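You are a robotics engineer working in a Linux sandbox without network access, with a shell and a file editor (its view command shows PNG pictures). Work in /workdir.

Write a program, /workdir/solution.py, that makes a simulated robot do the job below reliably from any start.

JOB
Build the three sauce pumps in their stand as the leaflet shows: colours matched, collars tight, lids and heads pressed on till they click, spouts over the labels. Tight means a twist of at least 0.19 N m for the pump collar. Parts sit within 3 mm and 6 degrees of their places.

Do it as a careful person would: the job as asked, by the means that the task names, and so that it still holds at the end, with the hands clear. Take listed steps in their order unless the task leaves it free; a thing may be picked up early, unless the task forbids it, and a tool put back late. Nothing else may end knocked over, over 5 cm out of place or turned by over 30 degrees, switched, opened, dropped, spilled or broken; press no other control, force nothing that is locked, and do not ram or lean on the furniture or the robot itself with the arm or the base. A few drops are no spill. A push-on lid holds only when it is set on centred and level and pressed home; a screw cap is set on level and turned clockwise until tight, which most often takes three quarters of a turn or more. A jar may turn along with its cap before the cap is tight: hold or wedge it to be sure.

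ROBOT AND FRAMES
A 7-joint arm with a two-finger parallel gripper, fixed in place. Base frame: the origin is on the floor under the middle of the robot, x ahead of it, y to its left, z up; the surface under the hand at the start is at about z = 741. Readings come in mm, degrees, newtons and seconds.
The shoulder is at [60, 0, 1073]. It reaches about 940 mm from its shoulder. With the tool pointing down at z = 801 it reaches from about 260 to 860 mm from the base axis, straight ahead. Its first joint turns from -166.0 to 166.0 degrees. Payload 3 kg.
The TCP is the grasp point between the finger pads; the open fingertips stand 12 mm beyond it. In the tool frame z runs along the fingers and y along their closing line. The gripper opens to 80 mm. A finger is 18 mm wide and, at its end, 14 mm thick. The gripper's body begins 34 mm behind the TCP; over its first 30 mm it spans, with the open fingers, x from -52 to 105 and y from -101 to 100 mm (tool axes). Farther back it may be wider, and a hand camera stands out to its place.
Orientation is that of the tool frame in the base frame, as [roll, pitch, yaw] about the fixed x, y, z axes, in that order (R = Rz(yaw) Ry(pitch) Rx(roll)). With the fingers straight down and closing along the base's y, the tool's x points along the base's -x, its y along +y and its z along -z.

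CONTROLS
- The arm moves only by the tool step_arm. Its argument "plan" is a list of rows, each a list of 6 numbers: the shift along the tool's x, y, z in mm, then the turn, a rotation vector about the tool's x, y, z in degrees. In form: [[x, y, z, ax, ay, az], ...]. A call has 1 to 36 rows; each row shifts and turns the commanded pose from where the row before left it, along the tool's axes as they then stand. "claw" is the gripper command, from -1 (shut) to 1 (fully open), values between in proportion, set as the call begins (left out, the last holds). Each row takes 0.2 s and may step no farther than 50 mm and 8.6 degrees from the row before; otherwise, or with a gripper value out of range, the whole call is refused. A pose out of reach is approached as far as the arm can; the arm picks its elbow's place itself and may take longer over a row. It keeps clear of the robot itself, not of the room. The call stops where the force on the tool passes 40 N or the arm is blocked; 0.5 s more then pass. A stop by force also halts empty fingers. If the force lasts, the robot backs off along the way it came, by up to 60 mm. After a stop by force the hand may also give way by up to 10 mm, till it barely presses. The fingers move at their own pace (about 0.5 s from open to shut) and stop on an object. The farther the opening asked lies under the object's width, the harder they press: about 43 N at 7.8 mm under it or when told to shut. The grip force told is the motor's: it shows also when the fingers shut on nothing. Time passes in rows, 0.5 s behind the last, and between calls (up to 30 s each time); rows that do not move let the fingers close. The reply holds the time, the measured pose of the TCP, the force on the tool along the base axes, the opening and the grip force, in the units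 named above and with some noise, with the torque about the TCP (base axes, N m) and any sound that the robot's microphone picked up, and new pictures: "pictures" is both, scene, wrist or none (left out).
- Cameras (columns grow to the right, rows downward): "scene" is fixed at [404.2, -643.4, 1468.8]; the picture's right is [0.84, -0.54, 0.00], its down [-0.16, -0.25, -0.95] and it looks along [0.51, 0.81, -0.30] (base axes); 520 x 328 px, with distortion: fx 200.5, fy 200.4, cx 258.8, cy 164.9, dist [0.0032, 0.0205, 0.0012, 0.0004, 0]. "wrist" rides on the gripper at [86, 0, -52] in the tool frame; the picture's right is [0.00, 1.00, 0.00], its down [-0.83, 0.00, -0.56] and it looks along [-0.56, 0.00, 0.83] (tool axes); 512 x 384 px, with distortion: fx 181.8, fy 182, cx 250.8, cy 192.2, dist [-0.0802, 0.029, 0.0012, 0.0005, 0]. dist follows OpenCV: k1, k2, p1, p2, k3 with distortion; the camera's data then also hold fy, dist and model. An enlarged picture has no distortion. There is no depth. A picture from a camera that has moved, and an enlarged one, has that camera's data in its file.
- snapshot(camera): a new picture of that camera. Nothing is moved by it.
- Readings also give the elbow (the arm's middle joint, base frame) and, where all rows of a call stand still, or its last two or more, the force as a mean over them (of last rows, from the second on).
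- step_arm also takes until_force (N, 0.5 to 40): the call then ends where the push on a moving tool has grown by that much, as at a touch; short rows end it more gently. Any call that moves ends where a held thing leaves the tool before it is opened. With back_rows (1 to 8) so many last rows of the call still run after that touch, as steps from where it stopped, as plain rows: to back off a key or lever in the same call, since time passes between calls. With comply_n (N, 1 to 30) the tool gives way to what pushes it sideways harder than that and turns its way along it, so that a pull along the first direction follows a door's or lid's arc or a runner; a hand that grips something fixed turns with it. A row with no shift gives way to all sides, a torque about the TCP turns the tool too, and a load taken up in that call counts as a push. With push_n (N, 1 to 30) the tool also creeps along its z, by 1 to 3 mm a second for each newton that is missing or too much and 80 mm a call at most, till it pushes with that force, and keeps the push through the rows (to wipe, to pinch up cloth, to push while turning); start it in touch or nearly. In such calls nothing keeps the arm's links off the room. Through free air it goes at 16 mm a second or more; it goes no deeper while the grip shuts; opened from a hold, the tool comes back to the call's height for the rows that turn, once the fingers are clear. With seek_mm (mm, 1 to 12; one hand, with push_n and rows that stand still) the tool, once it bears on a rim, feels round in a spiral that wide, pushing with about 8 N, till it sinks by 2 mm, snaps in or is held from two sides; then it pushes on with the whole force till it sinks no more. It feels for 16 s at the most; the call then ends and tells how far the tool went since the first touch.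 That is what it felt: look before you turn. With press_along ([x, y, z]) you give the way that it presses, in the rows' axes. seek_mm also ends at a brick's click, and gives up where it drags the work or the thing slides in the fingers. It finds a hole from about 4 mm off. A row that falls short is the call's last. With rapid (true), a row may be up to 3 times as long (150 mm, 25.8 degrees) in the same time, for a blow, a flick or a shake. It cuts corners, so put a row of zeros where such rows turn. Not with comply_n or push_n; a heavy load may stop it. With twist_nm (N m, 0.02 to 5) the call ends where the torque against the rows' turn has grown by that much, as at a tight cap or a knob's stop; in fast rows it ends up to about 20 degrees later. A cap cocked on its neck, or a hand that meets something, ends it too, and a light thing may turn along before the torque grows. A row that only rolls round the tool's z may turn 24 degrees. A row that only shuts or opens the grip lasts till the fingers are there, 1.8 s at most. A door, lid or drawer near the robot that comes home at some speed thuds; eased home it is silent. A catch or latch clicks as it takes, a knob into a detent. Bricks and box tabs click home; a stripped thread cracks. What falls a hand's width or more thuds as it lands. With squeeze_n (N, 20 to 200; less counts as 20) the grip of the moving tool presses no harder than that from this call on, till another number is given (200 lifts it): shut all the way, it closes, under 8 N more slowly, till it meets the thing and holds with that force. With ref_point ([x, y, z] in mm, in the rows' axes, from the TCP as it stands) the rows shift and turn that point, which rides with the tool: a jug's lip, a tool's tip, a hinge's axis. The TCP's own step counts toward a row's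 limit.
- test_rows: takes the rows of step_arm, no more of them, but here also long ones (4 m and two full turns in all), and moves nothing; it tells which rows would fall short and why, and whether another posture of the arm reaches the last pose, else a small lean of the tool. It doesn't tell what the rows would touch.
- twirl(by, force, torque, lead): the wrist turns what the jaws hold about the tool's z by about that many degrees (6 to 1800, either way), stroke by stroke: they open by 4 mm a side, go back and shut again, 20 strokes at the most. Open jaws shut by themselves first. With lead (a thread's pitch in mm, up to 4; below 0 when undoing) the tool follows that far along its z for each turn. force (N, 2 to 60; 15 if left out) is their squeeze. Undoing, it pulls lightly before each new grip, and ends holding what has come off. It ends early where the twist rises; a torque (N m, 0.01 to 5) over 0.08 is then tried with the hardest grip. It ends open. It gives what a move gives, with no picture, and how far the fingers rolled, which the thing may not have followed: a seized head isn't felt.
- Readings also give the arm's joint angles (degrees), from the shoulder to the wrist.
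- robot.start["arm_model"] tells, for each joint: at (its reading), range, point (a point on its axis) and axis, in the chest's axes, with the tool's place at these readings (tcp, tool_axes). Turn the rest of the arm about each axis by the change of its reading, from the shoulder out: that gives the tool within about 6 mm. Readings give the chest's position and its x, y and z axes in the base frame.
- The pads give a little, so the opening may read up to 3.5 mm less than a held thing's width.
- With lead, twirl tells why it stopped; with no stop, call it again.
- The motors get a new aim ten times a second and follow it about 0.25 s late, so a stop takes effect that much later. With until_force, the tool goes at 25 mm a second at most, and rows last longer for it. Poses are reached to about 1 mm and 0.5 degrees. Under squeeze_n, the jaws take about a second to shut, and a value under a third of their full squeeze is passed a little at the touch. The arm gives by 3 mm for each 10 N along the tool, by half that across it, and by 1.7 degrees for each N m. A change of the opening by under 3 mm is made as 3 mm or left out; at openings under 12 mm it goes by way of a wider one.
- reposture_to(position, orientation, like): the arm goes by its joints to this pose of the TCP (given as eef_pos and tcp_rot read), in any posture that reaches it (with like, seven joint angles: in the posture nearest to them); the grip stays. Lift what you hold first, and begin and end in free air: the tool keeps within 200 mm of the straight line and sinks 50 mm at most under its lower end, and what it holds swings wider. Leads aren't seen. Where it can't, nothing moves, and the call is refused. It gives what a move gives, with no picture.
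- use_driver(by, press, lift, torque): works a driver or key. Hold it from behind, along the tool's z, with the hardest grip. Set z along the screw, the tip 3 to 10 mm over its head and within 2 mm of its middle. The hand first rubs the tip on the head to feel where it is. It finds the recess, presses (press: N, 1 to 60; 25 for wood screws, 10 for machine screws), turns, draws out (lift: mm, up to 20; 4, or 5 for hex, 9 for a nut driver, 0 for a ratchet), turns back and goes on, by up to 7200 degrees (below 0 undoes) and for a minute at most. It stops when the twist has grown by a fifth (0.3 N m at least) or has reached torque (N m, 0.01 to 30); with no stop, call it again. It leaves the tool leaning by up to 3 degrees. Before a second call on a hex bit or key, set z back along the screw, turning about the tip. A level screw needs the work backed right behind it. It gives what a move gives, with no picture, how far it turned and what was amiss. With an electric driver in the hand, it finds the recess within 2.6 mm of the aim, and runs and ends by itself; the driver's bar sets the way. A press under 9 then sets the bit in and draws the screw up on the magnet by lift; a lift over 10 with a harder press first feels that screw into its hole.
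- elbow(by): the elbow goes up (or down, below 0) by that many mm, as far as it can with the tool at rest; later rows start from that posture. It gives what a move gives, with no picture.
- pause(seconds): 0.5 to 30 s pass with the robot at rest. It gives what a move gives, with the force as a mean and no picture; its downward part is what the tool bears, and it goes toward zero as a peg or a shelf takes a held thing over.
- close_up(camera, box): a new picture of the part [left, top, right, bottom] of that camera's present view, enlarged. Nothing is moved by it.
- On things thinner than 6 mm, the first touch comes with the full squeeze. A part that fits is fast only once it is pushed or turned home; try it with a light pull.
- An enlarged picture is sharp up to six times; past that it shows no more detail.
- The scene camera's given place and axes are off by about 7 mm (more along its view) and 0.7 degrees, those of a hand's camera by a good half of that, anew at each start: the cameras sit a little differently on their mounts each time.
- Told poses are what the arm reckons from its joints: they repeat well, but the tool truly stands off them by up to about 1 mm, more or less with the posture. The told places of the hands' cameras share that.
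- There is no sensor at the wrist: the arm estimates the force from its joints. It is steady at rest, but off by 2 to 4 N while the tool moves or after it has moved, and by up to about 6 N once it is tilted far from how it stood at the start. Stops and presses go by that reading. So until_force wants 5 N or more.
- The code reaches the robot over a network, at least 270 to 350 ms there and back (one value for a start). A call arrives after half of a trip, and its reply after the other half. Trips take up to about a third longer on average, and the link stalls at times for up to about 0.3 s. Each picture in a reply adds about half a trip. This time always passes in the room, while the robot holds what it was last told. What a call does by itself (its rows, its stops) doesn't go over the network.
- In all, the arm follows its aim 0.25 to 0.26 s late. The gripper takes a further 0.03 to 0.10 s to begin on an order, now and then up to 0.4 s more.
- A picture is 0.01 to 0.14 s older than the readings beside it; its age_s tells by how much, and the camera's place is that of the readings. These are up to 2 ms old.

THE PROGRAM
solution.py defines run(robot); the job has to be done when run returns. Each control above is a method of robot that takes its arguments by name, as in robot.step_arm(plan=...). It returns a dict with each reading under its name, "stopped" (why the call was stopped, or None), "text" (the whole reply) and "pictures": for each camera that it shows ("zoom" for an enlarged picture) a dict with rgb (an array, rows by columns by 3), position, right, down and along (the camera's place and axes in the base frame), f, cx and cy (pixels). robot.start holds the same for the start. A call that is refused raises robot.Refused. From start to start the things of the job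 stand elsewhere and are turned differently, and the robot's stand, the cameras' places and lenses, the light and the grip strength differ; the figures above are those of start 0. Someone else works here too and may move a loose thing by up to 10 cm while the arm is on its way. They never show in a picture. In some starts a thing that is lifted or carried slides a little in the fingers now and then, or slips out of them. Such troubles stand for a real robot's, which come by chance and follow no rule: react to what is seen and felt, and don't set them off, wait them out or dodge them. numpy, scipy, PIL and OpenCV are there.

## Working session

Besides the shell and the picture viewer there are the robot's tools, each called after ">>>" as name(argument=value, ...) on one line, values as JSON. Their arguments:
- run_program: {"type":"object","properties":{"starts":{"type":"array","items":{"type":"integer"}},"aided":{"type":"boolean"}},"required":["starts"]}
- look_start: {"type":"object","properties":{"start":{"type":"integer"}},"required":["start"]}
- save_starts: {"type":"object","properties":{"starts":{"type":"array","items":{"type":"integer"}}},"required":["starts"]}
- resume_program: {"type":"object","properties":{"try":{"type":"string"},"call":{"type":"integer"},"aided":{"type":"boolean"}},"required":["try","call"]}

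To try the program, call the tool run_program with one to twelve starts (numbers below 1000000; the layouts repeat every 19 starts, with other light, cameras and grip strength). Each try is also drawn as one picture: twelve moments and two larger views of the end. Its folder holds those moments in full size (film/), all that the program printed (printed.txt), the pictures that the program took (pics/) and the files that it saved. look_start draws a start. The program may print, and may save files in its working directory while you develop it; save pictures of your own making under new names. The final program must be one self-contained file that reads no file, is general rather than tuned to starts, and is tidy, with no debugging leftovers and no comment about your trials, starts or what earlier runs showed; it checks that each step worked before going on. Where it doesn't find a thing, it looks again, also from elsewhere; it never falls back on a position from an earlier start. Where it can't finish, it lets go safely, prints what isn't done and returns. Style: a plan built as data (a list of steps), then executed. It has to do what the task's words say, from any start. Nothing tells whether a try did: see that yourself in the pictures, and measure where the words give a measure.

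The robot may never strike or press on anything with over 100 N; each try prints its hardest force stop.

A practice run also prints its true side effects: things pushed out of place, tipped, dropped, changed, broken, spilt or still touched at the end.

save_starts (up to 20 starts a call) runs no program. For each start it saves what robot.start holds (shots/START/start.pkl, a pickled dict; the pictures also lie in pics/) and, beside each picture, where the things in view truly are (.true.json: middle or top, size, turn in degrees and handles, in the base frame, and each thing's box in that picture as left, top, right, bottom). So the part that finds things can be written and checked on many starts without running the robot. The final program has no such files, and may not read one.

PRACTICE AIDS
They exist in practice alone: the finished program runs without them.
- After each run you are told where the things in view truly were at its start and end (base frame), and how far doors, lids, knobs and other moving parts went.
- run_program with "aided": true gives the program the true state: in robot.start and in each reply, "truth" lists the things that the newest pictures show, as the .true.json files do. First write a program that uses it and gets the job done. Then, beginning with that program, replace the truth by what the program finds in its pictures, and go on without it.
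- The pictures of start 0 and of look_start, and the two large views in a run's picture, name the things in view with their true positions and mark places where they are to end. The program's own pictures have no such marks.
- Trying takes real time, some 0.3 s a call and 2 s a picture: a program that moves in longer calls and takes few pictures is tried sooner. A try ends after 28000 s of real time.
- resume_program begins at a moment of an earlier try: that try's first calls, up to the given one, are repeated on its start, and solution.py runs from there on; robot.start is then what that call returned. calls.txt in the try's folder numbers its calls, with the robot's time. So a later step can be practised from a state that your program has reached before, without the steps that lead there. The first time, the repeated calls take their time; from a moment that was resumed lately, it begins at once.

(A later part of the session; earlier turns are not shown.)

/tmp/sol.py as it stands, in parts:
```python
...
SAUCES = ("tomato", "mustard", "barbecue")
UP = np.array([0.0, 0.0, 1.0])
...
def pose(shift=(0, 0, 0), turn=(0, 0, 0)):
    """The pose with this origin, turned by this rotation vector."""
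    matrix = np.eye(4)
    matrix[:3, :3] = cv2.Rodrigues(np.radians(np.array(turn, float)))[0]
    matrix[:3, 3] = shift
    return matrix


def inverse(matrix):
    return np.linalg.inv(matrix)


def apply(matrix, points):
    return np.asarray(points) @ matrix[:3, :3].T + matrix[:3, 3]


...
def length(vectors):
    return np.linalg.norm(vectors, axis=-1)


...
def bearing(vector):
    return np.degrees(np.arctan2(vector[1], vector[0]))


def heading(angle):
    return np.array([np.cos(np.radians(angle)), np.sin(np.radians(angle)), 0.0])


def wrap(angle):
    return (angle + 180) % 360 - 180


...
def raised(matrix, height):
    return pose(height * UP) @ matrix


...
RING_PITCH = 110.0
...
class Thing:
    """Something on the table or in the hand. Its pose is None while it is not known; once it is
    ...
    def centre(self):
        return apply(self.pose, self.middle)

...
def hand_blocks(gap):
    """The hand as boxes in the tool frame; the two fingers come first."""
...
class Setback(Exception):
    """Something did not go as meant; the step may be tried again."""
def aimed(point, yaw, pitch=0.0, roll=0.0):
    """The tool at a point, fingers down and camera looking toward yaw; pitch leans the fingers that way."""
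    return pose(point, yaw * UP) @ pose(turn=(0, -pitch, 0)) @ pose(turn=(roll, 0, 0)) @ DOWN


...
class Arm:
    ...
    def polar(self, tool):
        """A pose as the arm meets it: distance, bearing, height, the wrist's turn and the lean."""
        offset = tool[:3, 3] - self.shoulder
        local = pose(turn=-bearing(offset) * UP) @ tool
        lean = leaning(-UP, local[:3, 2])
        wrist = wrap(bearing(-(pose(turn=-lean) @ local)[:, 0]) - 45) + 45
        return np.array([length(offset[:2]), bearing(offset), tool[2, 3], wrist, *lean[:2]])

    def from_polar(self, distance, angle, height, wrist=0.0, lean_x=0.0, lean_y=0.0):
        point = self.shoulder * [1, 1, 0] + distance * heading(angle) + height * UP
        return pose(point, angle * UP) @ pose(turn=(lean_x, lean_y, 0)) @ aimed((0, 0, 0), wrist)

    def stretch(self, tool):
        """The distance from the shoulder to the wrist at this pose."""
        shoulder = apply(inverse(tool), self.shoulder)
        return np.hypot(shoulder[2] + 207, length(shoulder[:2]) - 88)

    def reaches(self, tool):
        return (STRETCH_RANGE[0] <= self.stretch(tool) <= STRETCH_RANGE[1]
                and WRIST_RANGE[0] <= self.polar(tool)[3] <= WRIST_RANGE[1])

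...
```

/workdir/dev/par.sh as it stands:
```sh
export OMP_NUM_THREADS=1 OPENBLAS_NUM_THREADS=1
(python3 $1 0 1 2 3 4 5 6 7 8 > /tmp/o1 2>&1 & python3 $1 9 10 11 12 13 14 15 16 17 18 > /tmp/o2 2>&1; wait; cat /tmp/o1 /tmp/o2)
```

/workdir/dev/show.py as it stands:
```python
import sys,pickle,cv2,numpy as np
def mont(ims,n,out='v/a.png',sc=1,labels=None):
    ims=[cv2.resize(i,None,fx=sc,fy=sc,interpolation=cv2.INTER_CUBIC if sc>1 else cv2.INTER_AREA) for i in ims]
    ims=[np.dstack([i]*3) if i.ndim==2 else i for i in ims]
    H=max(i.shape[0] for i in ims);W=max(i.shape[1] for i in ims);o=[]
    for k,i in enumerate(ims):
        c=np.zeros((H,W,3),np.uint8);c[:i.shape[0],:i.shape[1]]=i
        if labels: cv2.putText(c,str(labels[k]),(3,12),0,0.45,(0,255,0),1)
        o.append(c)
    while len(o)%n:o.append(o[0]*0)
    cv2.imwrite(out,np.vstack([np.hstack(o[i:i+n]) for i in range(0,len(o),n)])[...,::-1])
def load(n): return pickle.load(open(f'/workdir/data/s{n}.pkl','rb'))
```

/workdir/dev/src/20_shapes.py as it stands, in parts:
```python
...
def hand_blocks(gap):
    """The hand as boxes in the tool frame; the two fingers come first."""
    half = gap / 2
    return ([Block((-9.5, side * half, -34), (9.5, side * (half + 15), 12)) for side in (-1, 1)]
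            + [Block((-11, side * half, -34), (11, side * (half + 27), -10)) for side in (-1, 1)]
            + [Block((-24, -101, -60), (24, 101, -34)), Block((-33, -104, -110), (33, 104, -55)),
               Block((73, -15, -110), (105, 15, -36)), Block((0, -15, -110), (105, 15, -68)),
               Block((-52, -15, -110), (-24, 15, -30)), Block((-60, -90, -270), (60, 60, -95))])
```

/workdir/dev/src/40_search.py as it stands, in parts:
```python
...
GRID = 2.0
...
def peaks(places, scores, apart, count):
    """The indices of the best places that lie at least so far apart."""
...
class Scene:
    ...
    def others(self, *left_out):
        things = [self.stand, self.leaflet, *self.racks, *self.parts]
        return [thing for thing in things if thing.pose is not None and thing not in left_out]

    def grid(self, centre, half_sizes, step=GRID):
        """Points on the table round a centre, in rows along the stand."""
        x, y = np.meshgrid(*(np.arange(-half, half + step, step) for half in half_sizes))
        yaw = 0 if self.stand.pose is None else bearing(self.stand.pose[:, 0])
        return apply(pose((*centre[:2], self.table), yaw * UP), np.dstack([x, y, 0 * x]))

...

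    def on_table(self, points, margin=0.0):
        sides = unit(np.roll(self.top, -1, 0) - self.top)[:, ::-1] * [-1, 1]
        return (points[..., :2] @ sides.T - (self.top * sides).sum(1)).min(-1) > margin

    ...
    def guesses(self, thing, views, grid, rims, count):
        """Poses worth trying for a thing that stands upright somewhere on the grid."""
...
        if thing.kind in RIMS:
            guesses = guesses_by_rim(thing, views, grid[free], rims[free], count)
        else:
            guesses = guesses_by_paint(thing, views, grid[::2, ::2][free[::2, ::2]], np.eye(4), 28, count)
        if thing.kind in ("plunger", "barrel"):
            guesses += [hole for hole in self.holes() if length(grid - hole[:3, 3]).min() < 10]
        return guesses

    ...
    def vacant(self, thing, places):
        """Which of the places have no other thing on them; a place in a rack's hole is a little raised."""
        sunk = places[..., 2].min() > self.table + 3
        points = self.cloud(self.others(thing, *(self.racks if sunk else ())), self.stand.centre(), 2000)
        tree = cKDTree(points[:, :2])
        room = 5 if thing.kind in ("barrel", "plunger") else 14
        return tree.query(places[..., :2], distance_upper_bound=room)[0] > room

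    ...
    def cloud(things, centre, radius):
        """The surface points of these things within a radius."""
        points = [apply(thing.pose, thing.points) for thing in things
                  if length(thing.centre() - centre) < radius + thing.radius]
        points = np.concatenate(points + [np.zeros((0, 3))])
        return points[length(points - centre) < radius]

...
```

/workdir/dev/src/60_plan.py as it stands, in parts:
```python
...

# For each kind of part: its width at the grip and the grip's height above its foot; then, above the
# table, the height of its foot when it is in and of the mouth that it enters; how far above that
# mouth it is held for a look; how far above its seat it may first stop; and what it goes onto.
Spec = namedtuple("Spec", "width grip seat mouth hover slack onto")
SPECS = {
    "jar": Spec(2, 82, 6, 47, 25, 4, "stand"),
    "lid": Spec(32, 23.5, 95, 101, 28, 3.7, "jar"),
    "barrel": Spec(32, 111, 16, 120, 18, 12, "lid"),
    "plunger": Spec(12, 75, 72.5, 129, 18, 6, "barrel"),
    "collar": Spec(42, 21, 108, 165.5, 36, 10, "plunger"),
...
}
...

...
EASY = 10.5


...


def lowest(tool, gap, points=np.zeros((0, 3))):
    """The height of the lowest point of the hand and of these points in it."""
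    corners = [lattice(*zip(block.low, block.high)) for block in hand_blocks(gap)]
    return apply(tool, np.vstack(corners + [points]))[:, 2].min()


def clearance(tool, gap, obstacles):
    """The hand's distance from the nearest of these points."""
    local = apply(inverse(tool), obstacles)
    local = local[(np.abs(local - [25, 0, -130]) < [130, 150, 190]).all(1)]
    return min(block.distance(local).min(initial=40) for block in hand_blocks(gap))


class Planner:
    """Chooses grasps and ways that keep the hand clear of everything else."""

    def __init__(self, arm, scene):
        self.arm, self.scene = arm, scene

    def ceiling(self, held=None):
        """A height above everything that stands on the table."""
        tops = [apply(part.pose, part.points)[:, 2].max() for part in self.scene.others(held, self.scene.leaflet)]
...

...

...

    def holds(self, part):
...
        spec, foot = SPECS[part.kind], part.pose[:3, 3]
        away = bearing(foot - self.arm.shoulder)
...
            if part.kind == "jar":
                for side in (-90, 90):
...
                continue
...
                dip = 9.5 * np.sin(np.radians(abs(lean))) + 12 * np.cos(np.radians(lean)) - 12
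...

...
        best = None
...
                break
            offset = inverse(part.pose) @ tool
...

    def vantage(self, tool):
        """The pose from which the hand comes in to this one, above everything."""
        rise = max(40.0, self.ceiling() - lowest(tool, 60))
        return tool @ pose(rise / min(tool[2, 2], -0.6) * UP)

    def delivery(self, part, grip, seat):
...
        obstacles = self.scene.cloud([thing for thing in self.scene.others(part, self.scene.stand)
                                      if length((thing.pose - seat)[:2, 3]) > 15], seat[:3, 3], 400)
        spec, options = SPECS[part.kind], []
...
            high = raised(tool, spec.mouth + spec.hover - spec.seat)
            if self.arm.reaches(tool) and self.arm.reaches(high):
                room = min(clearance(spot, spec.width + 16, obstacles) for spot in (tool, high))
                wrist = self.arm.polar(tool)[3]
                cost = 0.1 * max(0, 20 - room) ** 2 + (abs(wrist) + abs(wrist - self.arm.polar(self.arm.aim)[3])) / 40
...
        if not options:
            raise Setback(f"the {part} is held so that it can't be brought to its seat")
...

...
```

```bash
cd /workdir; python3 - <<'E'
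import re
p='dev/src/40_search.py'; s=open(p).read()
old=s[s.index("    def whole_table(self):"):s.index("    def on_table(self")]
s=s.replace(old,'''    def whole_table(self, step=GRID):
        return self.grid(self.stand.centre(), (640, 480), step)

''')
s=s.replace("free = self.on_table(grid, -15) & self.vacant(thing, grid)",
"free = self.on_table(grid, -80) & self.vacant(thing, grid) & (length(grid[..., :2]) < 1020)")
open(p,'w').write(s)

p='dev/src/60_plan.py'; s=open(p).read()
old=s[s.index("    def holds(self, part):"):s.index("    def vantage(self, tool):")]
new='''    def seat(self, kind, sauce):
        """Where a part of this kind belongs in this sauce's pump."""
        return self.scene.stand.pose @ pose((RING_PITCH * (SAUCES.index(sauce) - 1), 0, SPECS[kind].seat))

    def foresee(self, kind):
        """Stand-ins for the parts that will be in the stand when the last part of this kind is fetched."""
        kinds = list(SPECS)[:list(SPECS).index(kind) + 1]
        return [Thing(earlier, sauce, self.seat(earlier, sauce)) for earlier in kinds for sauce in SAUCES]

    def holds(self, part):
        """Ways to hold a part, as (cost, tool pose, the part's width there)."""
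        spec, foot = SPECS[part.kind], part.pose[:3, 3]
        away = bearing(foot - self.arm.shoulder)
        for wrist, lean in itertools.product(range(-100, 191, 10), range(-36, 37, 6)):
            cost, yaw = abs(lean) + 5 * bool(lean) + abs(wrist) / 40, away + wrist
            if part.kind == "jar":
                for side in (-90, 90):
                    yield cost, aimed(foot + 37 * heading(yaw + side) + spec.grip * UP, yaw, roll=lean), spec.width
                continue
            spout = abs(wrap(bearing(-part.pose[:, 1]) - yaw)) * (part.kind == "head")
            if not 36 < spout < 144:
                dip = 9.5 * np.sin(np.radians(abs(lean))) + 12 * np.cos(np.radians(lean)) - 12
                tool = aimed(apply(part.pose, (spec.grip + dip) * UP), yaw, pitch=lean)
                yield cost + 6 * (spout > 162) + 2 * (20 < spout < 150), tool, spec.width
        if part.kind == "head":
            for along, flip, pitch, roll in itertools.product((34, 50), (0, 180), range(-30, 31, 10), range(-24, 25, 8)):
                tool = aimed(apply(part.pose, (0, -along, 15)), bearing(part.pose[:, 1]) + flip, pitch, roll)
                tool = raised(tool, max(0, self.scene.table + 2 - lowest(tool, SPOUT_WIDTH + 10)))
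                if tool[2, 3] < self.scene.table + 23:
                    yield along / 2 + abs(pitch) + abs(roll), tool, SPOUT_WIDTH

    def grasp(self, part, seat=None, extra=(), limit=np.inf):
        """The cheapest grasp of a part under a limit, or None. With a seat, it has to suit putting
        the part in there; extra things are kept clear of like those on the table."""
        obstacles = self.scene.cloud([*self.scene.others(part), *extra], part.centre(), 330)
        best = None
        for cost, tool, width in sorted(self.holds(part), key=lambda hold: hold[0]):
            if cost >= limit:
                break
            offset = inverse(part.pose) @ tool
            if not self.arm.reaches(tool) or (seat is not None and not self.suits(part, offset, width, seat)):
                continue
            opening = width + (26 if part.kind == "jar" else 10 if width == SPOUT_WIDTH else 14)
            if lowest(tool, opening) < self.scene.table + 1.5 or clearance(tool, opening, obstacles) < 4:
                continue
            room = min(clearance(spot, opening, obstacles)
                       for spot in (tool, raised(tool, 50), tool @ pose(-50 * UP), self.vantage(tool)))
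            cost += 0.1 * max(0, 20 - room) ** 2 + 0.3 * max(0, 225 - self.arm.stretch(tool))
            if room >= 4 and cost < limit:
                best, limit = Grasp(cost, offset, width, opening), cost
                self.room = room  #DBG
        return best

    def suits(self, part, offset, width, seat):
        """Whether a part that is held like this can be put in."""
        return width == SPECS[part.kind].width and any(
            self.arm.reaches(raised(seat @ turn @ offset, 30)) for turn in seat_turns(part))

    def free_spot(self, part, grasp, seat, extra):
        """A pose on the table where a part in this grasp can be put down, and is easy to grip later."""
        scene, trial = self.scene, copy.copy(part)
        things = [*scene.others(part), *extra]
        places = scene.whole_table(25).reshape(-1, 3)
        distance = length((places - self.arm.shoulder)[:, :2])
        places = places[scene.on_table(places, 70) & (distance > 380) & (distance < 740)]
        room = cKDTree(scene.cloud(things, scene.stand.centre(), 2000)[:, :2]).query(places[:, :2])[0]
        scores = (room > 50) * (np.minimum(room, 120) - 0.03 * length(places - scene.stand.centre()))
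        for place in places[peaks(places, scores, 50, 12)]:
            obstacles, options = scene.cloud(scene.others(part), place, 330), []
            for angle in range(0, 360, 20):
                trial.pose = pose(place, angle * UP)
                tool = trial.pose @ grasp.offset
                if self.arm.reaches(tool) and self.arm.reaches(raised(tool, 130)):
                    gap = min(clearance(tool, grasp.opening, obstacles),
                              cKDTree(apply(trial.pose, trial.points)[:, :2]).query(obstacles[:, :2])[0].min(initial=40))
                    options += [(abs(self.arm.polar(tool)[3]), angle)] * bool(gap > 15)
            for _, angle in sorted(options):
                before, part.pose = part.pose, pose(place, angle * UP)
                easy = self.grasp(part, seat, extra, EASY)
                part.pose = before
                if easy:
                    return pose(place, angle * UP)
        return None

'''
s=s.replace(old,new)
s=s.replace('''Grasp = namedtuple("Grasp", "cost offset opening")
''','''SPOUT_WIDTH = 8.4

# A grasp's offset is the tool's pose in the part's frame; one that costs under EASY is upright and roomy.
Grasp = namedtuple("Grasp", "cost offset width opening")
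EASY = 10.5


def seat_turns(part):
    """The turns about its axis with which a part may sit in its seat."""
    return [pose(turn=angle * UP) for angle in range(0, 360, 360 if part.kind == "head" else 15)]
''')
s=s.replace('''        for angle in [0] if part.kind == "head" else range(0, 360, 15):
            tool = seat @ pose(turn=angle * UP) @ inverse(grip)
''','''        for turn in seat_turns(part):
            tool = seat @ turn @ inverse(grip)
''')
s=s.replace("options += [(cost + abs(wrist) / 100, angle)] * bool(room > 2)","options += [(cost + abs(wrist) / 100, turn)] * bool(room > 2)")
s=s.replace("return pose(turn=min(options)[1] * UP)","return min(options, key=lambda option: option[0])[1]")
s=s.replace('"""The seat, turned so that the hand has most room there with the part held like this."""','"""The turn of the seat that gives the hand most room there with the part held like this."""')
open(p,'w').write(s)
E
cat > dev/t12.py <<'E'
from off import *
import time
class FA(Arm):
    def __init__(s): s.shoulder=np.array([60.,0,1073]); s.gap=50; s.aim=s.tool=s.from_polar(500,40,950)
def d(p,g):
    if not g: return 'NONE'
    q=arm.polar(p.pose@g.offset); return f'{g.cost:.0f}'+'s'*(g.width==SPOUT_WIDTH)+(f'/w{q[3]:.0f}L{length(q[4:]):.0f}' if length(q[4:])>1 else '')
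for n in map(int,sys.argv[1:]):
    sc=scene(n); arm=FA(); pl=Planner(arm,sc); out=f'{n}'; t0=time.time()
    for p in sc.parts:
        if p.kind in('head','collar','lid'):
            ex=pl.foresee(p.kind); seat=pl.seat(p.kind,p.sauce or 'mustard'); g=pl.grasp(p,seat,ex)
            if not g or g.cost>20:
                h=pl.grasp(p); out+=f' [{p} later {d(p,g)} now {d(p,h)} r{pl.room:.0f}'
                if h and (not g or h.cost<g.cost-8):
                    s=pl.free_spot(p,h,seat,ex); out+=' NOSPOT' if s is None else f' ->{apply(inverse(sc.stand.pose),s[:3,3])[:2].round()}'
                    if s is not None: p.pose=s
                out+=']'
    out+=' %.0fs\n   '%(time.time()-t0)
    for kind,sp in SPECS.items():
        ps=[p for p in sc.parts if p.kind==kind]; out+=f' |{kind[0]}'
        for k in range(3):
            seat=lambda p:pl.seat(kind,p.sauce or SAUCES[k]); G=[]
            for p in ps: g=pl.grasp(p,seat(p)); G.append((g.cost if g else 999,pl.room,g,p))
            c,room,g,p=min(G,key=lambda e:e[0]); ps.remove(p)
            if g: pl.delivery(p,inverse(g.offset),seat(p))
            out+=' '+d(p,g)
            p.pose=seat(p)
    print(out,'%.0fs'%(time.time()-t0),flush=True)
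E
sh dev/par.sh dev/t12.py
```

```text
0 [collar later NONE now 12 r10 ->[ 610. -130.]] [tomato head later 32/w20L12 now 21/w180L6 r13 ->[  85. -155.]] 4s
    |j 0 0 12/w-59L6 |l 0 0 0 |b 0 0 0 |p 0 0 0 |c 0 0 0 |h 0 0 2 7s
1 [tomato head later 26/w130L18 now 25s r11] [barbecue head later NONE now NONE r14] 3s
    |j 0 0 19/w-80L12 |l 0 0 0 |b 0 0 0 |p 0 1 0 |c 0 1 2 |h 2 5 NONE 6s
2 1s
    |j 0 0 0 |l 0 0 1 |b 0 0 0 |p 0 0 0 |c 0 0 0 |h 0 0 18/w20L6 4s
3 [mustard head later NONE now NONE r19] 1s
    |j 0 0 1 |l 0 0 1 |b 0 0 0 |p 1 1 0 |c 0 0 0 |h 0 3 24 4s
4 [tomato head later 32/w150L12 now 16/w-10L6 r13 ->[-490. -205.]] 5s
    |j 0 0 12/w-59L6 |l 0 0 6 |b 0 0 0 |p 0 1 0 |c 6 7 17/w0L6 |h 0 0 5 12s
5 [collar later 32/w190L18 now 32/w190L18 r14] [collar later 23 now 8 r11 ->[ 535. -130.]] [tomato head later 26/w-10L18 now 23/w170L6 r12] 6s
    |j 0 0 13/w-80L6 |l 0 0 2 |b 0 0 0 |p 0 0 0 |c 0 19/w0L12 30/w190L18 |h 0 1 26/w-10L18 14s
6 [collar later NONE now 30/w30L6 r6 ->[410.  -5.]] [mustard head later 39/w10L18 now 36/w10L24 r12] [barbecue head later NONE now 16/w-50L6 r15 ->[ 435. -155.]] 9s
    |j 0 0 1 |l 0 0 0 |b 0 0 17/w0L12 |p 1 1 0 |c 0 6 14 |h 0 2 0 14s
7 [collar later 24 now 10 r10 ->[ 460. -105.]] [collar later 21/w-20L12 now 18/w-30L12 r18] [tomato head later NONE now NONE r18] [barbecue head later NONE now 39/w-10L6 r4 ->[-465. -205.]] 9s
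    |j 0 0 0 |l 0 6 17/w0L12 |b 0 0 1 |p 0 0 0 |c 0 0 0 |h 0 1 1 11s
8 [mustard head later 25/w30L18 now 8 r13 ->[ 485. -155.]] [barbecue head later NONE now NONE r30] 4s
    |j 0 0 0 |l 0 0 0 |b 0 0 17/w0L12 |p 0 1 0 |c 0 13 15 |h 0 2 NONE 11s
9 [collar later 36/w20L30 now 36/w20L30 r31] [collar later NONE now 20 r6 ->[ 410. -180.]] [barbecue head later NONE now 28 r4 ->[ 560. -130.]] 6s
    |j 0 0 1 |l 1 3 17/w0L12 |b 0 0 0 |p 0 0 0 |c 0 0 35/w0L30 |h 0 2 12 9s
10 [collar later 62/w180L36 now 23 r6 ->[485.  -5.]] [mustard head later 34/w0L18 now 19s r16 ->[535. 145.]] 7s
    |j 0 12/w48L6 37/w-69L30 |l 0 0 0 |b 0 0 0 |p 4 12/w20L6 11/w0L6 |c 0 0 0 |h 0 6 0 10s
11 [collar later 21/w160L6 now 10 r10 ->[ 385. -205.]] [collar later 21/w0L6 now 10 r10 ->[360.  -5.]] [tomato head later NONE now 28s/w-84L8 r14 NOSPOT] 7s
    |j 0 0 12/w-59L6 |l 0 0 0 |b 0 0 0 |p 0 0 0 |c 0 0 0 |h 1 2 NONE 12s
12 [collar later 21/w0L6 now 12 r9 ->[-590. -105.]] [tomato head later 46/w50L12 now 28s/w70L8 r15 ->[ -90. -180.]] [mustard head later 30 now 26 r4] 5s
    |j 0 0 0 |l 0 2 17/w0L12 |b 0 0 11/w0L6 |p 0 0 0 |c 0 0 1 |h 1 2 30 9s
13 [tomato head later 27 now 26s/w91L8 r18] 2s
    |j 0 0 1 |l 0 0 1 |b 0 1 0 |p 0 0 0 |c 0 1 4 |h 0 1 27 7s
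14 [tomato head later 24/w-10L18 now 23/w170L6 r12] [mustard head later NONE now NONE r12] 4s
    |j 0 0 0 |l 0 0 0 |b 0 0 11/w-0L6 |p 0 0 0 |c 5 6 7 |h 1 24/w-10L12 NONE 12s
15 [barbecue head later NONE now NONE r15] 2s
    |j 0 1 37/w-69L30 |l 0 6 11/w0L6 |b 0 0 0 |p 0 0 0 |c 0 0 16/w-10L6 |h 2 3 NONE 8s
16 [tomato head later 29/w-40L12 now 29/w-40L12 r10] 3s
    |j 0 0 19/w-80L12 |l 0 0 0 |b 0 0 11/w-0L6 |p 0 0 0 |c 7 17/w0L6 19/w140L6 |h 1 1 0 8s
17 [collar later 25/w-70L6 now 25/w-70L6 r9] [tomato head later NONE now 32/w-20L12 r9 ->[460. -55.]] 5s
    |j 0 1 18/w59L12 |l 0 0 0 |b 0 0 0 |p 1 1 0 |c 0 4 19/w60L6 |h 0 2 9 11s
18 [tomato head later NONE now NONE r21] [mustard head later 26/w40L18 now 9 r11 ->[ 510. -155.]] [barbecue head later NONE now 28s/w-97L8 r15 ->[-590. -180.]] 3s
    |j 0 0 13/w-80L6 |l 0 0 11/w0L6 |b 0 0 0 |p 0 0 0 |c 0 1 1 |h 0 1 NONE 8s
```

```bash
cd /workdir; cat > dev/t13.py <<'E'
from off import *
ims=[]
for a in sys.argv[1:]:
    n,s=a.split(':'); sc=scene(int(n)); im=np.full((560,600,3),235,np.uint8)
    h=[p for p in sc.parts if p.kind=='head' and p.sauce[0]==s][0]; c=h.pose[:3,3]
    az=bearing(c-[60,0,0]); R=pose(turn=(0,0,90-az))@pose(-c)
    px=lambda p:np.int32(np.c_[300+apply(R,p)[:,0]*1.6,280-apply(R,p)[:,1]*1.6])
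    for r in (25,50,100): cv2.circle(im,(300,280),int(r*1.6),(200,200,255),1)
    col=dict(tomato=(220,0,0),mustard=(200,170,0),barbecue=(110,60,20))
    for t in sc.others():
        k=col.get(t.sauce,dict(collar=(0,0,0),plunger=(0,0,255),rack=(210,170,110)).get(t.kind,(120,120,120)))
        for u in px(apply(t.pose,t.points)): cv2.circle(im,tuple(u.tolist()),1,k,-1)
    cv2.putText(im,f'{a} r={length(c[:2]-[60,0]):.0f} Z={sc.table:.0f}',(5,545),0,.8,(0,0,0),2); ims.append(im)
while len(ims)%3: ims.append(ims[0]*0)
cv2.imwrite('v/a.png',np.vstack([np.hstack(ims[i:i+3]) for i in range(0,len(ims),3)])[...,::-1])
E
python3 dev/t13.py 1:b 8:b 11:t 14:m 15:b 18:t
```

```text
(no output)
```

View /workdir/v/a.png

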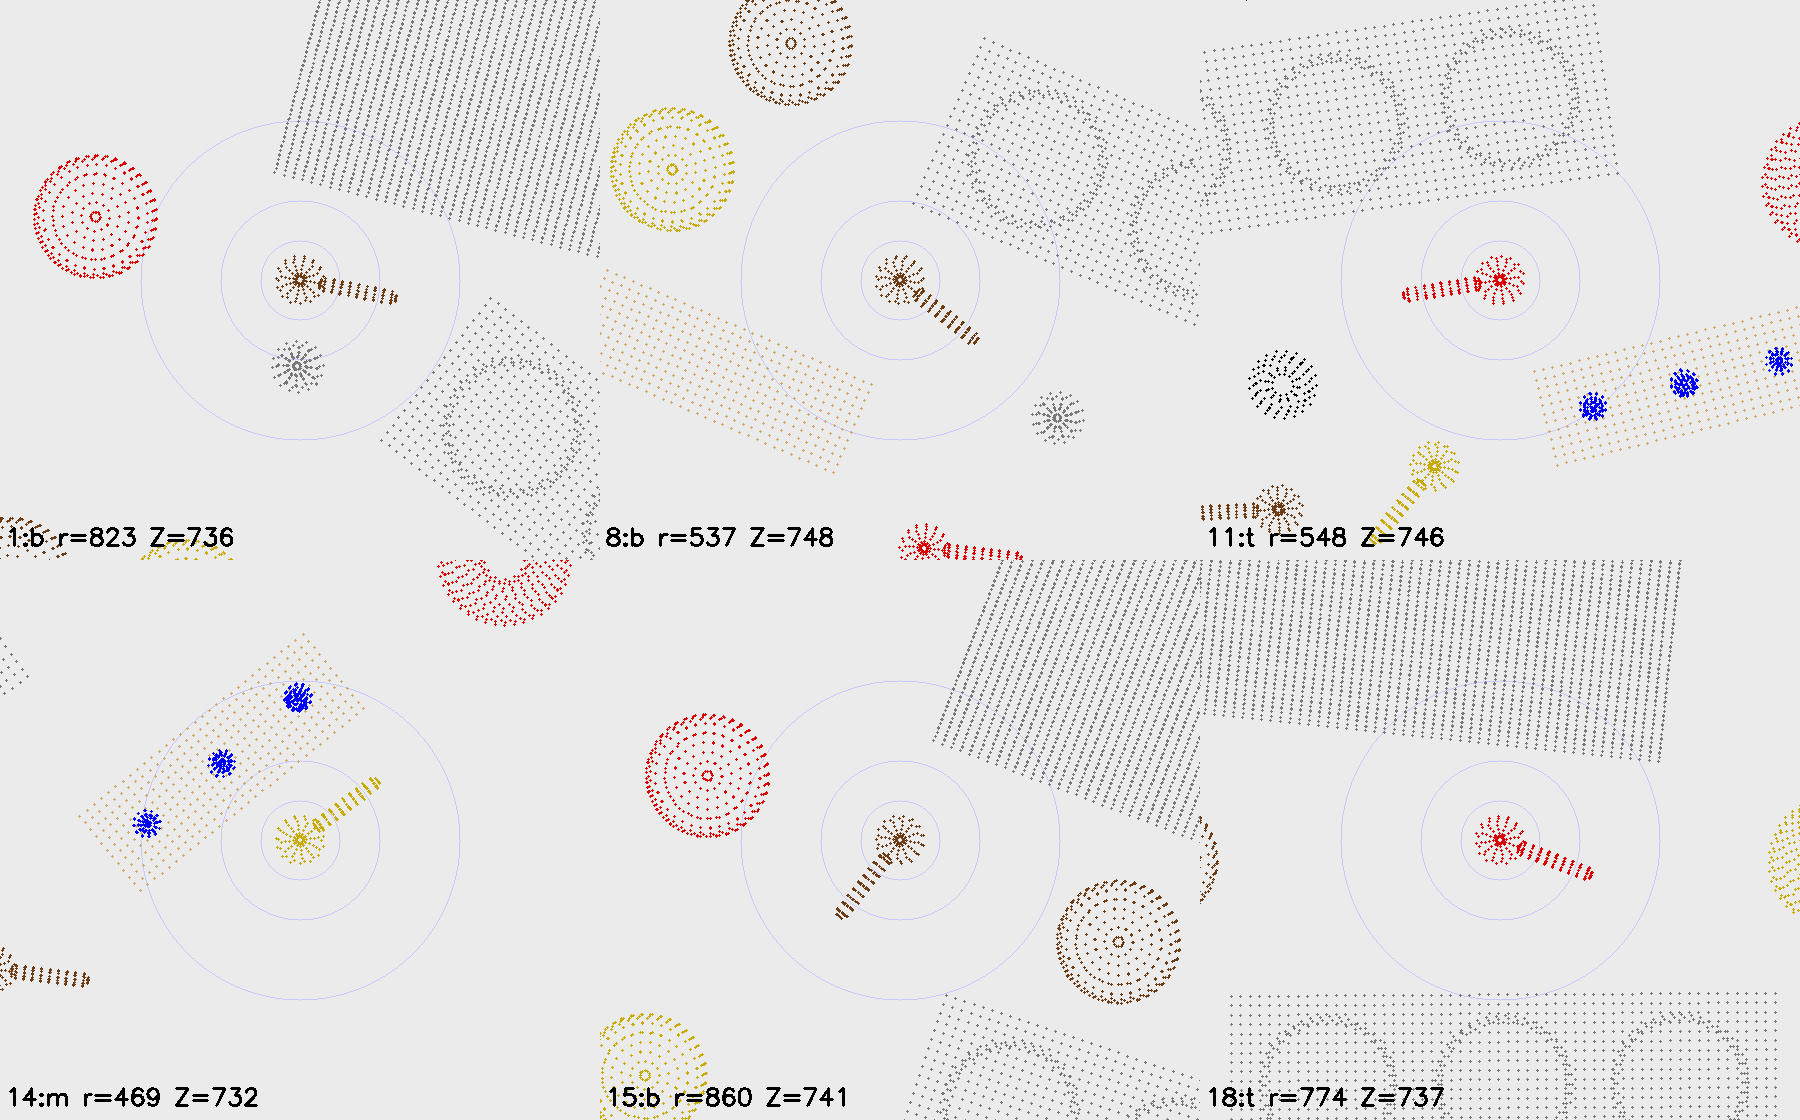

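```bash
cd /workdir; python3 - <<'E'
p='dev/src/60_plan.py'; s=open(p).read()
old=s[s.index("    def foresee(self, kind):"):s.index("    def vantage(self, tool):")]
new='''    def holds(self, part):
        """Ways to take a part, as (cost, the tool's poses till it grips, the part's pose by then)."""
        spec, foot = SPECS[part.kind], part.pose[:3, 3]
        away = bearing(foot - self.arm.shoulder)
        for wrist, lean in itertools.product(range(-100, 191, 10), range(-48, 49, 6)):
            cost, yaw = abs(lean) + 5 * bool(lean) + abs(wrist) / 40, away + wrist
            if part.kind == "jar":
                for side in (-90, 90):
                    yield cost, [aimed(foot + 37 * heading(yaw + side) + spec.grip * UP, yaw, roll=lean)], part.pose
                continue
            dip = 9.5 * np.sin(np.radians(abs(lean))) + 12 * np.cos(np.radians(lean)) - 12
            tool = aimed(apply(part.pose, (spec.grip + dip) * UP), yaw, pitch=lean)
            if part.kind == "head":
                yield from ((cost + extra, way, end) for extra, way, end in self.past_spout(part, tool, yaw))
            else:
                yield cost, [tool], part.pose

    @staticmethod
    def past_spout(head, tool, yaw):
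        """Holds of a head with the tool so. A spout that is in a finger's way is first swept aside by it."""
        spout = wrap(bearing(-head.pose[:, 1]) - yaw)
        if not 36 < abs(spout) < 144:
            yield 6 * (abs(spout) > 162) + 2 * (20 < abs(spout) < 150), [tool], head.pose
            return
        for side, swept in ((1, 30), (-1, 150)):
            slope, slant = side / np.tan(np.radians(abs(spout))), np.sin(np.radians(abs(spout)))
            start = min(22 * slope, 37 * slope) - 4.2 / slant - 12.5
            way = [pose(side * shift * heading(yaw)) @ tool for shift in (start, 21, 0)]
            yield 12, way, head.pose @ pose(turn=(np.sign(spout) * swept - spout) * UP)

    def grasp(self, part, seat=None, limit=np.inf):
        """The cheapest grasp of a part under a limit, or None; with a seat, one that can put it in there."""
        obstacles = self.scene.cloud(self.scene.others(part), part.centre(), 330)
        opening, best = SPECS[part.kind].opening, None
        for cost, way, end in sorted(self.holds(part), key=lambda hold: hold[0]):
            if cost >= limit:
                break
            if not all(map(self.arm.reaches, way)) or lowest(way[0], opening) < self.scene.table + 1.5:
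                continue
            if seat is not None and not any(self.arm.reaches(raised(seat @ turn @ inverse(end) @ way[-1], 30))
                                            for turn in seat_turns(part)):
                continue
            room = min(clearance(tool, opening, obstacles) for tool in way)
            if room >= 4:
                above = [raised(way[-1], 50), way[0] @ pose(-50 * UP), self.vantage(way[0])]
                room = min(room, *(clearance(tool, opening, obstacles) for tool in above))
            cost += 0.1 * max(0, 20 - room) ** 2 + 0.3 * max(0, 225 - self.arm.stretch(way[0]))
            if room >= 4 and cost < limit and (len(way) == 1 or spacing(part, end, obstacles) > 4):
                best, limit = Grasp(cost, [inverse(part.pose) @ tool for tool in way]), cost
                self.room = room  #DBG
        return best

    def free_spot(self, part, grip, seat):
        """An upright pose on the table where a part held like this can be put down and easily gripped anew."""
        scene, held = self.scene, part.pose
        places = scene.whole_table(25).reshape(-1, 3)
        distance = length((places - self.arm.shoulder)[:, :2])
        places = places[scene.on_table(places, 60) & (distance > 380) & (distance < 740)]
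        room = cKDTree(scene.cloud(scene.others(part), scene.stand.centre(), 2000)[:, :2]).query(places[:, :2])[0]
        scores = (room > 50) * (np.minimum(room, 130) - 0.03 * length(places - scene.stand.centre()))
        for place in places[peaks(places, scores, 50, 20)]:
            obstacles = scene.cloud(scene.others(part), place, 330)
            spots = [pose(place, angle * UP) for angle in range(0, 360, 20)]
            for spot in sorted(spots, key=lambda spot: abs(self.arm.polar(spot @ inverse(grip))[3])):
                tools = [raised(spot @ inverse(grip), height) for height in (0, 60, 120)]
                if (all(map(self.arm.reaches, tools)) and spacing(part, spot, obstacles) > 15
                        and min(clearance(tool, SPECS[part.kind].opening, obstacles) for tool in tools) > 12):
                    part.pose = spot
                    easy = self.grasp(part, seat, EASY)
                    part.pose = held
                    if easy:
                        return spot
        raise Setback(f"there is no room to put the {part} down")

'''
s=s.replace(old,new)
s=s.replace('''SPOUT_WIDTH = 8.4

# A grasp's offset is the tool's pose in the part's frame; one that costs under EASY is upright and roomy.
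Grasp = namedtuple("Grasp", "cost offset width opening")
''','''
# A grasp's way lists the tool's poses in the part's frame; one that costs under EASY is upright and roomy.
Grasp = namedtuple("Grasp", "cost way")
''')
s=s.replace('"width grip seat','"width opening grip seat')
s=s.replace("its width at the grip and the grip's height above its foot; then, above the\n# table,","its width at the grip, the fingers' opening round it and the grip's height\n# above its foot; then, above the table,")
for k,w,o in (('jar',2,28),('lid',32,48),('barrel',32,48),('plunger',12,28),('collar',42,56),('head',30,44)):
    s=s.replace(f'"{k}": Spec({w}, ',f'"{k}": Spec({w}, {o}, ')
s=s.replace("spec.width + 16","spec.opening")
s=s.replace('''class Planner:''','''def spacing(part, at, obstacles):
    """The distance of a part in this pose from the nearest of these points."""
    return cKDTree(apply(at, part.points)).query(obstacles)[0].min(initial=40)


class Planner:''')
open(p,'w').write(s)
p='dev/src/20_shapes.py'; s=open(p).read()
s=s.replace("(-24, 15, -30))","(-24, 15, -34))"); open(p,'w').write(s)
E
cat > dev/t12.py <<'E'
from off import *
import time
class FA(Arm):
    def __init__(s): s.shoulder=np.array([60.,0,1073]); s.gap=50; s.aim=s.tool=s.from_polar(500,40,950)
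def d(p,g):
    if not g: return 'NONE'
    q=arm.polar(p.pose@g.way[0]); return f'{g.cost:.0f}'+'s'*(len(g.way)>1)+(f'/w{q[3]:.0f}L{length(q[4:]):.0f}' if length(q[4:])>1 else '')
for n in map(int,sys.argv[1:]):
    sc=scene(n); arm=FA(); pl=Planner(arm,sc); out=f'{n}'; t0=time.time()
    for kind,sp in SPECS.items():
        ps=[p for p in sc.parts if p.kind==kind]; out+=f' |{kind[0]}'
        for k in range(3):
            seat=lambda p:pl.seat(kind,p.sauce or SAUCES[k]); G=[]
            for p in ps: g=pl.grasp(p,seat(p)); G.append((g.cost if g else 999,pl.room,g,p))
            c,room,g,p=min(G,key=lambda e:e[0]); ps.remove(p)
            out+=' '+d(p,g)+(f'r{room:.0f}' if room<12 else '')
            if not g:
                g=pl.grasp(p); out+='>'+d(p,g)
                if g: out+=str(apply(inverse(sc.stand.pose),pl.free_spot(p,inverse(g.way[-1]),seat(p))[:3,3])[:2].round())
            p.pose=seat(p)
    print(out,'%.0fs'%(time.time()-t0),flush=True)
E
sh dev/par.sh dev/t12.py
```

```text
0 |j 0 0 12/w-59L6 |l 0 0 0 |b 0 0 0 |p 0 0 0 |c 0 0 2 |h 0 2 32/w20L12r8 8s
1 |j 0 0 19/w-80L12 |l 0 0 0 |b 0 0 0 |p 0 1 0 |c 0 1 2 |h 2 5 NONE>78s/w120L42[ 110. -205.] 6s
2 |j 0 0 0 |l 0 0 1 |b 0 0 0 |p 0 0 0 |c 0 0 0 |h 0 0 12s 2s
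3 |j 0 0 1 |l 0 0 1 |b 0 0 0 |p 1 1 0 |c 0 0 0 |h 0 1 18s 2s
4 |j 0 0 12/w-59L6 |l 0 0 6 |b 0 0 0 |p 0 1 0 |c 4 7 10r10 |h 0 5 29/w160L12 15s
5 |j 0 0 13/w-80L6 |l 0 0 2 |b 0 0 0 |p 0 0 0 |c 17/w0L6 23r5 30/w190L18 |h 0 1 26/w-10L18 12s
6 |j 0 0 1 |l 0 0 0 |b 0 0 17/w0L12 |p 1 1 0 |c 6 8r12 8r11 |h 2 0 19r7 5s
7 |j 0 0 0 |l 0 6 17/w0L12 |b 0 0 1 |p 0 0 0 |c 0 0 14r10 |h 1 1 35s/w20L6r9 11s
8 |j 0 0 0 |l 0 0 0 |b 0 0 17/w0L12 |p 0 1 0 |c 0 10 10r10 |h 0 2 53s/w0L24r9 15s
9 |j 0 0 1 |l 1 2 17/w0L12 |b 0 0 0 |p 0 0 0 |c 0 14r10 35/w0L30 |h 2 12r11 29r4 10s
10 |j 0 12/w48L6 37/w-69L30 |l 0 0 0 |b 0 0 0 |p 4 12/w30L6 11/w0L6 |c 1 2 11r10 |h 6 0 25/w0L18 8s
11 |j 0 0 12/w-59L6 |l 0 0 0 |b 0 0 0 |p 0 0 0 |c 0 4 14r10 |h 1 2 39s/w0L12r10 17s
12 |j 0 0 0 |l 0 2 17/w0L12 |b 0 0 11/w0L6 |p 0 0 0 |c 0 0 9r11 |h 1 30r4 41sr4 17s
13 |j 0 0 1 |l 0 0 1 |b 0 1 0 |p 0 0 0 |c 0 1 4 |h 0 1 12s 3s
14 |j 0 0 0 |l 0 0 0 |b 0 0 11/w-0L6 |p 0 0 0 |c 5 5 6 |h 1 19/w-10L12 21sr11 6s
15 |j 0 1 37/w-69L30 |l 0 4 11/w0L6 |b 0 0 0 |p 0 0 0 |c 0 0 10r10 |h 2 3 NONE>50/w160L30[ -15. -205.] 3s
16 |j 0 0 19/w-80L12 |l 0 0 0 |b 0 0 11/w-0L6 |p 0 0 0 |c 7 10r10 19/w140L6 |h 1 1 0 3s
17 |j 0 1 18/w59L12 |l 0 0 0 |b 0 0 0 |p 1 1 0 |c 0 2 12r10 |h 1 2 9r11 3s
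18 |j 0 0 13/w-80L6 |l 0 0 11/w0L6 |b 0 0 0 |p 0 0 0 |c 0 1 1 |h 2 32s/w10L12 32sr6 13s
```

```bash
cd /workdir; python3 - <<'E'
p='dev/src/60_plan.py'; s=open(p).read()
old=s[s.index("def clearance(tool, gap, obstacles):"):s.index("def spacing(")]
s=s.replace(old,'')
s=s.replace("clearance(","self.clearance(")
s=s.replace('''    def seat(self, kind, sauce):''','''    def clearance(self, tool, gap, obstacles):
        """The distance of the hand and the arm's wrist from the nearest of these points."""
        back = inverse(tool)
        local, inward = apply(back, obstacles), heading(bearing(apply(back, self.arm.shoulder)))
        from_wrist = (local[local[:, 2] < -110] - 88 * inward + 207 * UP) @ np.array([inward, np.cross(UP, inward), UP]).T
        wrist = length(np.maximum(np.abs(from_wrist) - [0, 80, 0], 0)).min(initial=np.inf) - 52
        local = local[(np.abs(local - [25, 0, -130]) < [110, 130, 170]).all(1)]
        return min(wrist, *(block.distance(local).min(initial=25) for block in hand_blocks(gap)))

    def seat(self, kind, sauce):''')
open(p,'w').write(s)
E
sh dev/par.sh dev/t12.py; cat dev/hand.py | head -30; ls v
```

```text
0 |j 0 0 12/w-59L6 |l 0 0 0 |b 0 0 0 |p 0 0 0 |c 0 0 2 |h 0 2 32/w20L12r8 6s
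1 |j 0 0 19/w-80L12 |l 0 0 0 |b 0 0 0 |p 0 1 0 |c 0 1 2 |h 2 5 NONE>78s/w120L42[ 110. -205.] 5s
2 |j 0 0 0 |l 0 0 1 |b 0 0 0 |p 0 0 0 |c 0 0 0 |h 0 0 12s 1s
3 |j 0 0 1 |l 0 0 1 |b 0 0 0 |p 1 1 0 |c 0 0 0 |h 0 1 18s 2s
4 |j 0 0 12/w-59L6 |l 0 0 6 |b 0 0 0 |p 0 1 0 |c 4 7 10r10 |h 0 8 29/w160L12 11s
5 |j 0 0 13/w-80L6 |l 0 0 2 |b 0 0 0 |p 0 0 0 |c 17/w0L6 23r5 NONEr5>NONE |h 0 1 26/w-10L18 10s
6 |j 0 0 1 |l 0 0 0 |b 0 0 17/w0L12 |p 1 1 0 |c 6 8r12 8r11 |h 2 0 NONEr7>16/w-50L6[ -15. -205.] 7s
7 |j 0 0 0 |l 0 6 17/w0L12 |b 0 0 1 |p 0 0 0 |c 0 0 14r10 |h 1 1 35s/w20L6r9 10s
8 |j 0 0 0 |l 0 0 0 |b 0 0 17/w0L12 |p 0 1 0 |c 0 10 10r10 |h 0 2 53s/w0L24r9 13s
9 |j 0 0 1 |l 1 2 17/w0L12 |b 0 0 0 |p 0 0 0 |c 0 14r10 35/w10L30 |h 2 12r11 29r4 7s
10 |j 0 12/w48L6 37/w-69L30 |l 0 0 0 |b 0 0 0 |p 4 12/w30L6 11/w0L6 |c 1 2 11r10 |h 6 0 25/w0L18 6s
11 |j 0 0 12/w-59L6 |l 0 0 0 |b 0 0 0 |p 0 0 0 |c 0 4 14r10 |h 1 2 39s/w0L12r10 12s
12 |j 0 0 0 |l 0 2 17/w0L12 |b 0 0 11/w0L6 |p 0 0 0 |c 0 0 9r11 |h 1 41sr4 NONEr4>NONE 19s
13 |j 0 0 1 |l 0 0 1 |b 0 1 0 |p 0 0 0 |c 0 1 4 |h 0 1 12s 3s
14 |j 0 0 0 |l 0 0 0 |b 0 0 11/w-0L6 |p 0 0 0 |c 5 5 6 |h 1 19/w-10L12 21sr11 5s
15 |j 0 1 37/w-69L30 |l 0 4 11/w0L6 |b 0 0 0 |p 0 0 0 |c 0 0 10r10 |h 2 3 NONE>NONE 3s
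16 |j 0 0 19/w-80L12 |l 0 0 0 |b 0 0 11/w-0L6 |p 0 0 0 |c 7 10r10 36/w50L6r5 |h 1 1 0 4s
17 |j 0 1 18/w59L12 |l 0 0 0 |b 0 0 0 |p 1 1 0 |c 0 2 12r10 |h 1 2 9r11 2s
18 |j 0 0 13/w-80L6 |l 0 0 11/w0L6 |b 0 0 0 |p 0 0 0 |c 0 1 1 |h 2 32s/w10L12 34sr5 9s
import sys,glob; sys.path.insert(0,'dev')
from meas import *
P=[p for p in pickle.load(open(sorted(glob.glob('runs/011*'))[-1]+'/pics.pkl','rb')) if 'box' in p]
o=[]
for i,c in enumerate(P[:7]):
    im=cv2.resize(c['rgb'][:,:,::-1],None,fx=1.5,fy=1.5)
    ax=1 if i in(0,1,6) else 0
    for u in range(-120,121,20):
        for z in range(-300,21,20):
            q=np.zeros(3);q[ax]=u;q[2]=z
            uv=proj(c,c['p']+c['R']@q)*1.5
            cv2.circle(im,tuple(int(v) for v in uv),2 if u%100==0 and z%100==0 else 1,(0,0,255) if u>0 else (255,0,0) if u<0 else (0,255,0),-1)
    o.append(im)
o+= [cv2.resize(c['rgb'][:,:,::-1],o[0].shape[1::-1]) for c in P[7:9]]
o=[cv2.resize(i,o[0].shape[1::-1]) for i in o]
cv2.imwrite('v/a.png',np.vstack([np.hstack(o[i:i+3]) for i in (0,3,6)]))
a.png
m_scene0.png
m_scene1.png
m_wrist0.png
m_wrist1.png
```

```bash
cd /workdir; python3 - <<'E'
p='dev/src/60_plan.py'; s=open(p).read()
s=s.replace('''    def grasp(self, part, seat=None, limit=np.inf):
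        """The cheapest grasp of a part under a limit, or None; with a seat, one that can put it in there."""
        obstacles = self.scene.cloud(self.scene.others(part), part.centre(), 330)
''','''    def outlook(self, part, stage):
        """The things round a part once so many kinds of parts are in the stand."""
        kinds = KINDS[:stage]
        things = [thing for thing in self.scene.others(part) if thing.kind not in kinds or thing.pump]
        return things + [Thing(kind, sauce, self.seat(kind, sauce)) for kind in kinds for sauce in SAUCES
                         if not self.scene.fitted(kind, sauce)]

    def is_urgent(self, part, stage):
        """Whether a part will be hard to get at in its turn, and is best moved at this stage."""
        turn = KINDS.index(part.kind)
        direct = self.grasp(part, self.seat(part.kind, part.sauce or SAUCES[1]), stage=turn + 1)
        now = self.grasp(part, limit=direct.cost - 15 if direct else np.inf)
        return bool(now) and not any(self.grasp(part, limit=now.cost + 2, stage=later)
                                     for later in range(stage + 1, turn + 1))

    def grasp(self, part, seat=None, limit=np.inf, stage=0):
        """The cheapest grasp of a part under a limit, or None; with a seat, one that can put it in there."""
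        obstacles = self.scene.cloud(self.outlook(part, stage), part.centre(), 360)
''')
s=s.replace("easy = self.grasp(part, seat, EASY)","easy = self.grasp(part, seat, EASY) and self.grasp(part, seat, EASY, len(KINDS))")
s=s.replace('''
# A grasp's way''','''KINDS = list(SPECS)

# A grasp's way''')
open(p,'w').write(s)
p='dev/src/40_search.py'; s=open(p).read()
s=s.replace('''    def grid(self, centre''','''    def fitted(self, kind, sauce):
        """The thing of this kind that is in this sauce's pump, or None."""
        if kind == "stand":
            return self.stand
        return next((part for part in self.parts if part.kind == kind and part.pump == sauce), None)

    def grid(self, centre''')
open(p,'w').write(s)
p='dev/t12.py'; s=open(p).read()
s=s.replace('''        ps=[p for''','''        for p in sc.parts:
            if p.kind in ('collar','head') and KINDS.index(p.kind)>KINDS.index(kind) and pl.is_urgent(p,KINDS.index(kind)):
                g=pl.grasp(p); out+=f' ({p}:'+d(p,g)+f'r{pl.room:.0f}'
                try: p.pose=pl.free_spot(p,inverse(g.way[-1]),pl.seat(p.kind,p.sauce or 'mustard')); out+=str(apply(inverse(sc.stand.pose),p.pose[:3,3])[:2].round())+')'
                except Setback: out+='NOSPOT)'
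        ps=[p for''')
s=s.replace("p.pose=seat(p)","p.pose=seat(p); p.pump=p.sauce or SAUCES[k]")
open(p,'w').write(s)
E
sh dev/par.sh dev/t12.py
```

```text
0 |j 0 0 12/w-59L6 |l 0 0 0 |b 0 0 0 |p 0 0 0 |c 0 0 2 |h 0 2 32/w20L12r8 28s
1 |j 0 0 19/w-80L12 |l 0 0 0 |b 0 0 0 |p 0 1 0 |c 0 1 2 |h 2 5 NONE>78s/w120L42[ 110. -205.] 20s
2 |j 0 0 0 |l 0 0 1 |b 0 0 0 |p 0 0 0 |c 0 0 0 |h 0 0 12s 5s
3 |j 0 0 1 |l 0 0 1 |b 0 0 0 |p 1 1 0 |c 0 0 0 |h 0 1 18s 6s
4 |j 0 0 12/w-59L6 |l 0 0 6 |b 0 0 0 |p 0 1 0 |c 4 7 10r10 |h 0 8 29/w160L12 37s
5 |j 0 0 13/w-80L6 |l 0 0 2 (collar:30/w190L18r15[310.  -5.]) |b 0 0 0 |p 0 0 0 |c 0 17/w0L6 23r5 |h 0 1 26/w-10L18 35s
6 |j 0 0 1 |l 0 0 0 |b 0 0 17/w0L12 |p 1 1 0 |c 6 8r12 8r11 |h 2 0 NONEr7>16/w-50L6[ -15. -205.] 41s
7 |j 0 0 0 |l 0 6 17/w0L12 |b 0 0 1 |p 0 0 0 |c 0 0 14r10 |h 1 1 35s/w20L6r9 65s
8 |j 0 0 0 |l 0 0 0 |b 0 0 17/w0L12 |p 0 1 0 |c 0 10 10r10 |h 0 2 53s/w0L24r9 82s
9 |j 0 0 1 |l 1 2 17/w0L12 |b 0 0 0 |p 0 0 0 |c 0 14r10 35/w10L30 |h 2 12r11 29r4 29s
10 |j 0 12/w48L6 37/w-69L30 |l 0 0 0 |b 0 0 0 |p 4 12/w30L6 11/w0L6 |c 1 2 11r10 |h 6 0 25/w0L18 20s
11 |j 0 0 12/w-59L6 |l 0 0 0 |b 0 0 0 |p 0 0 0 |c 0 4 14r10 |h 1 2 39s/w0L12r10 44s
12 |j 0 0 0 |l 0 2 17/w0L12 |b 0 0 11/w0L6 |p 0 0 0 |c 0 0 9r11 |h 1 41sr4 NONEr4>NONE 86s
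13 |j 0 0 1 |l 0 0 1 |b 0 1 0 |p 0 0 0 |c 0 1 4 |h 0 1 12s 7s
14 |j 0 0 0 |l 0 0 0 |b 0 0 11/w-0L6 |p 0 0 0 |c 5 5 6 |h 1 19/w-10L12 21sr11 19s
15 |j 0 1 37/w-69L30 |l 0 4 11/w0L6 |b 0 0 0 |p 0 0 0 |c 0 0 10r10 |h 2 3 NONE>NONE 8s
16 |j 0 0 19/w-80L12 |l 0 0 0 |b 0 0 11/w-0L6 (collar:19/w140L6r13[310.  -5.]) |p 0 0 0 |c 0 7 10r10 |h 1 1 0 13s
17 |j 0 1 18/w59L12 |l 0 0 0 |b 0 0 0 |p 1 1 0 |c 0 2 12r10 |h 1 2 9r11 7s
18 |j 0 0 13/w-80L6 |l 0 0 11/w0L6 |b 0 0 0 |p 0 0 0 |c 0 1 1 |h 2 32s/w10L12 34sr5 42s
```

```bash
cd /workdir; python3 dev/hand.py
```

```text
(no output)
```

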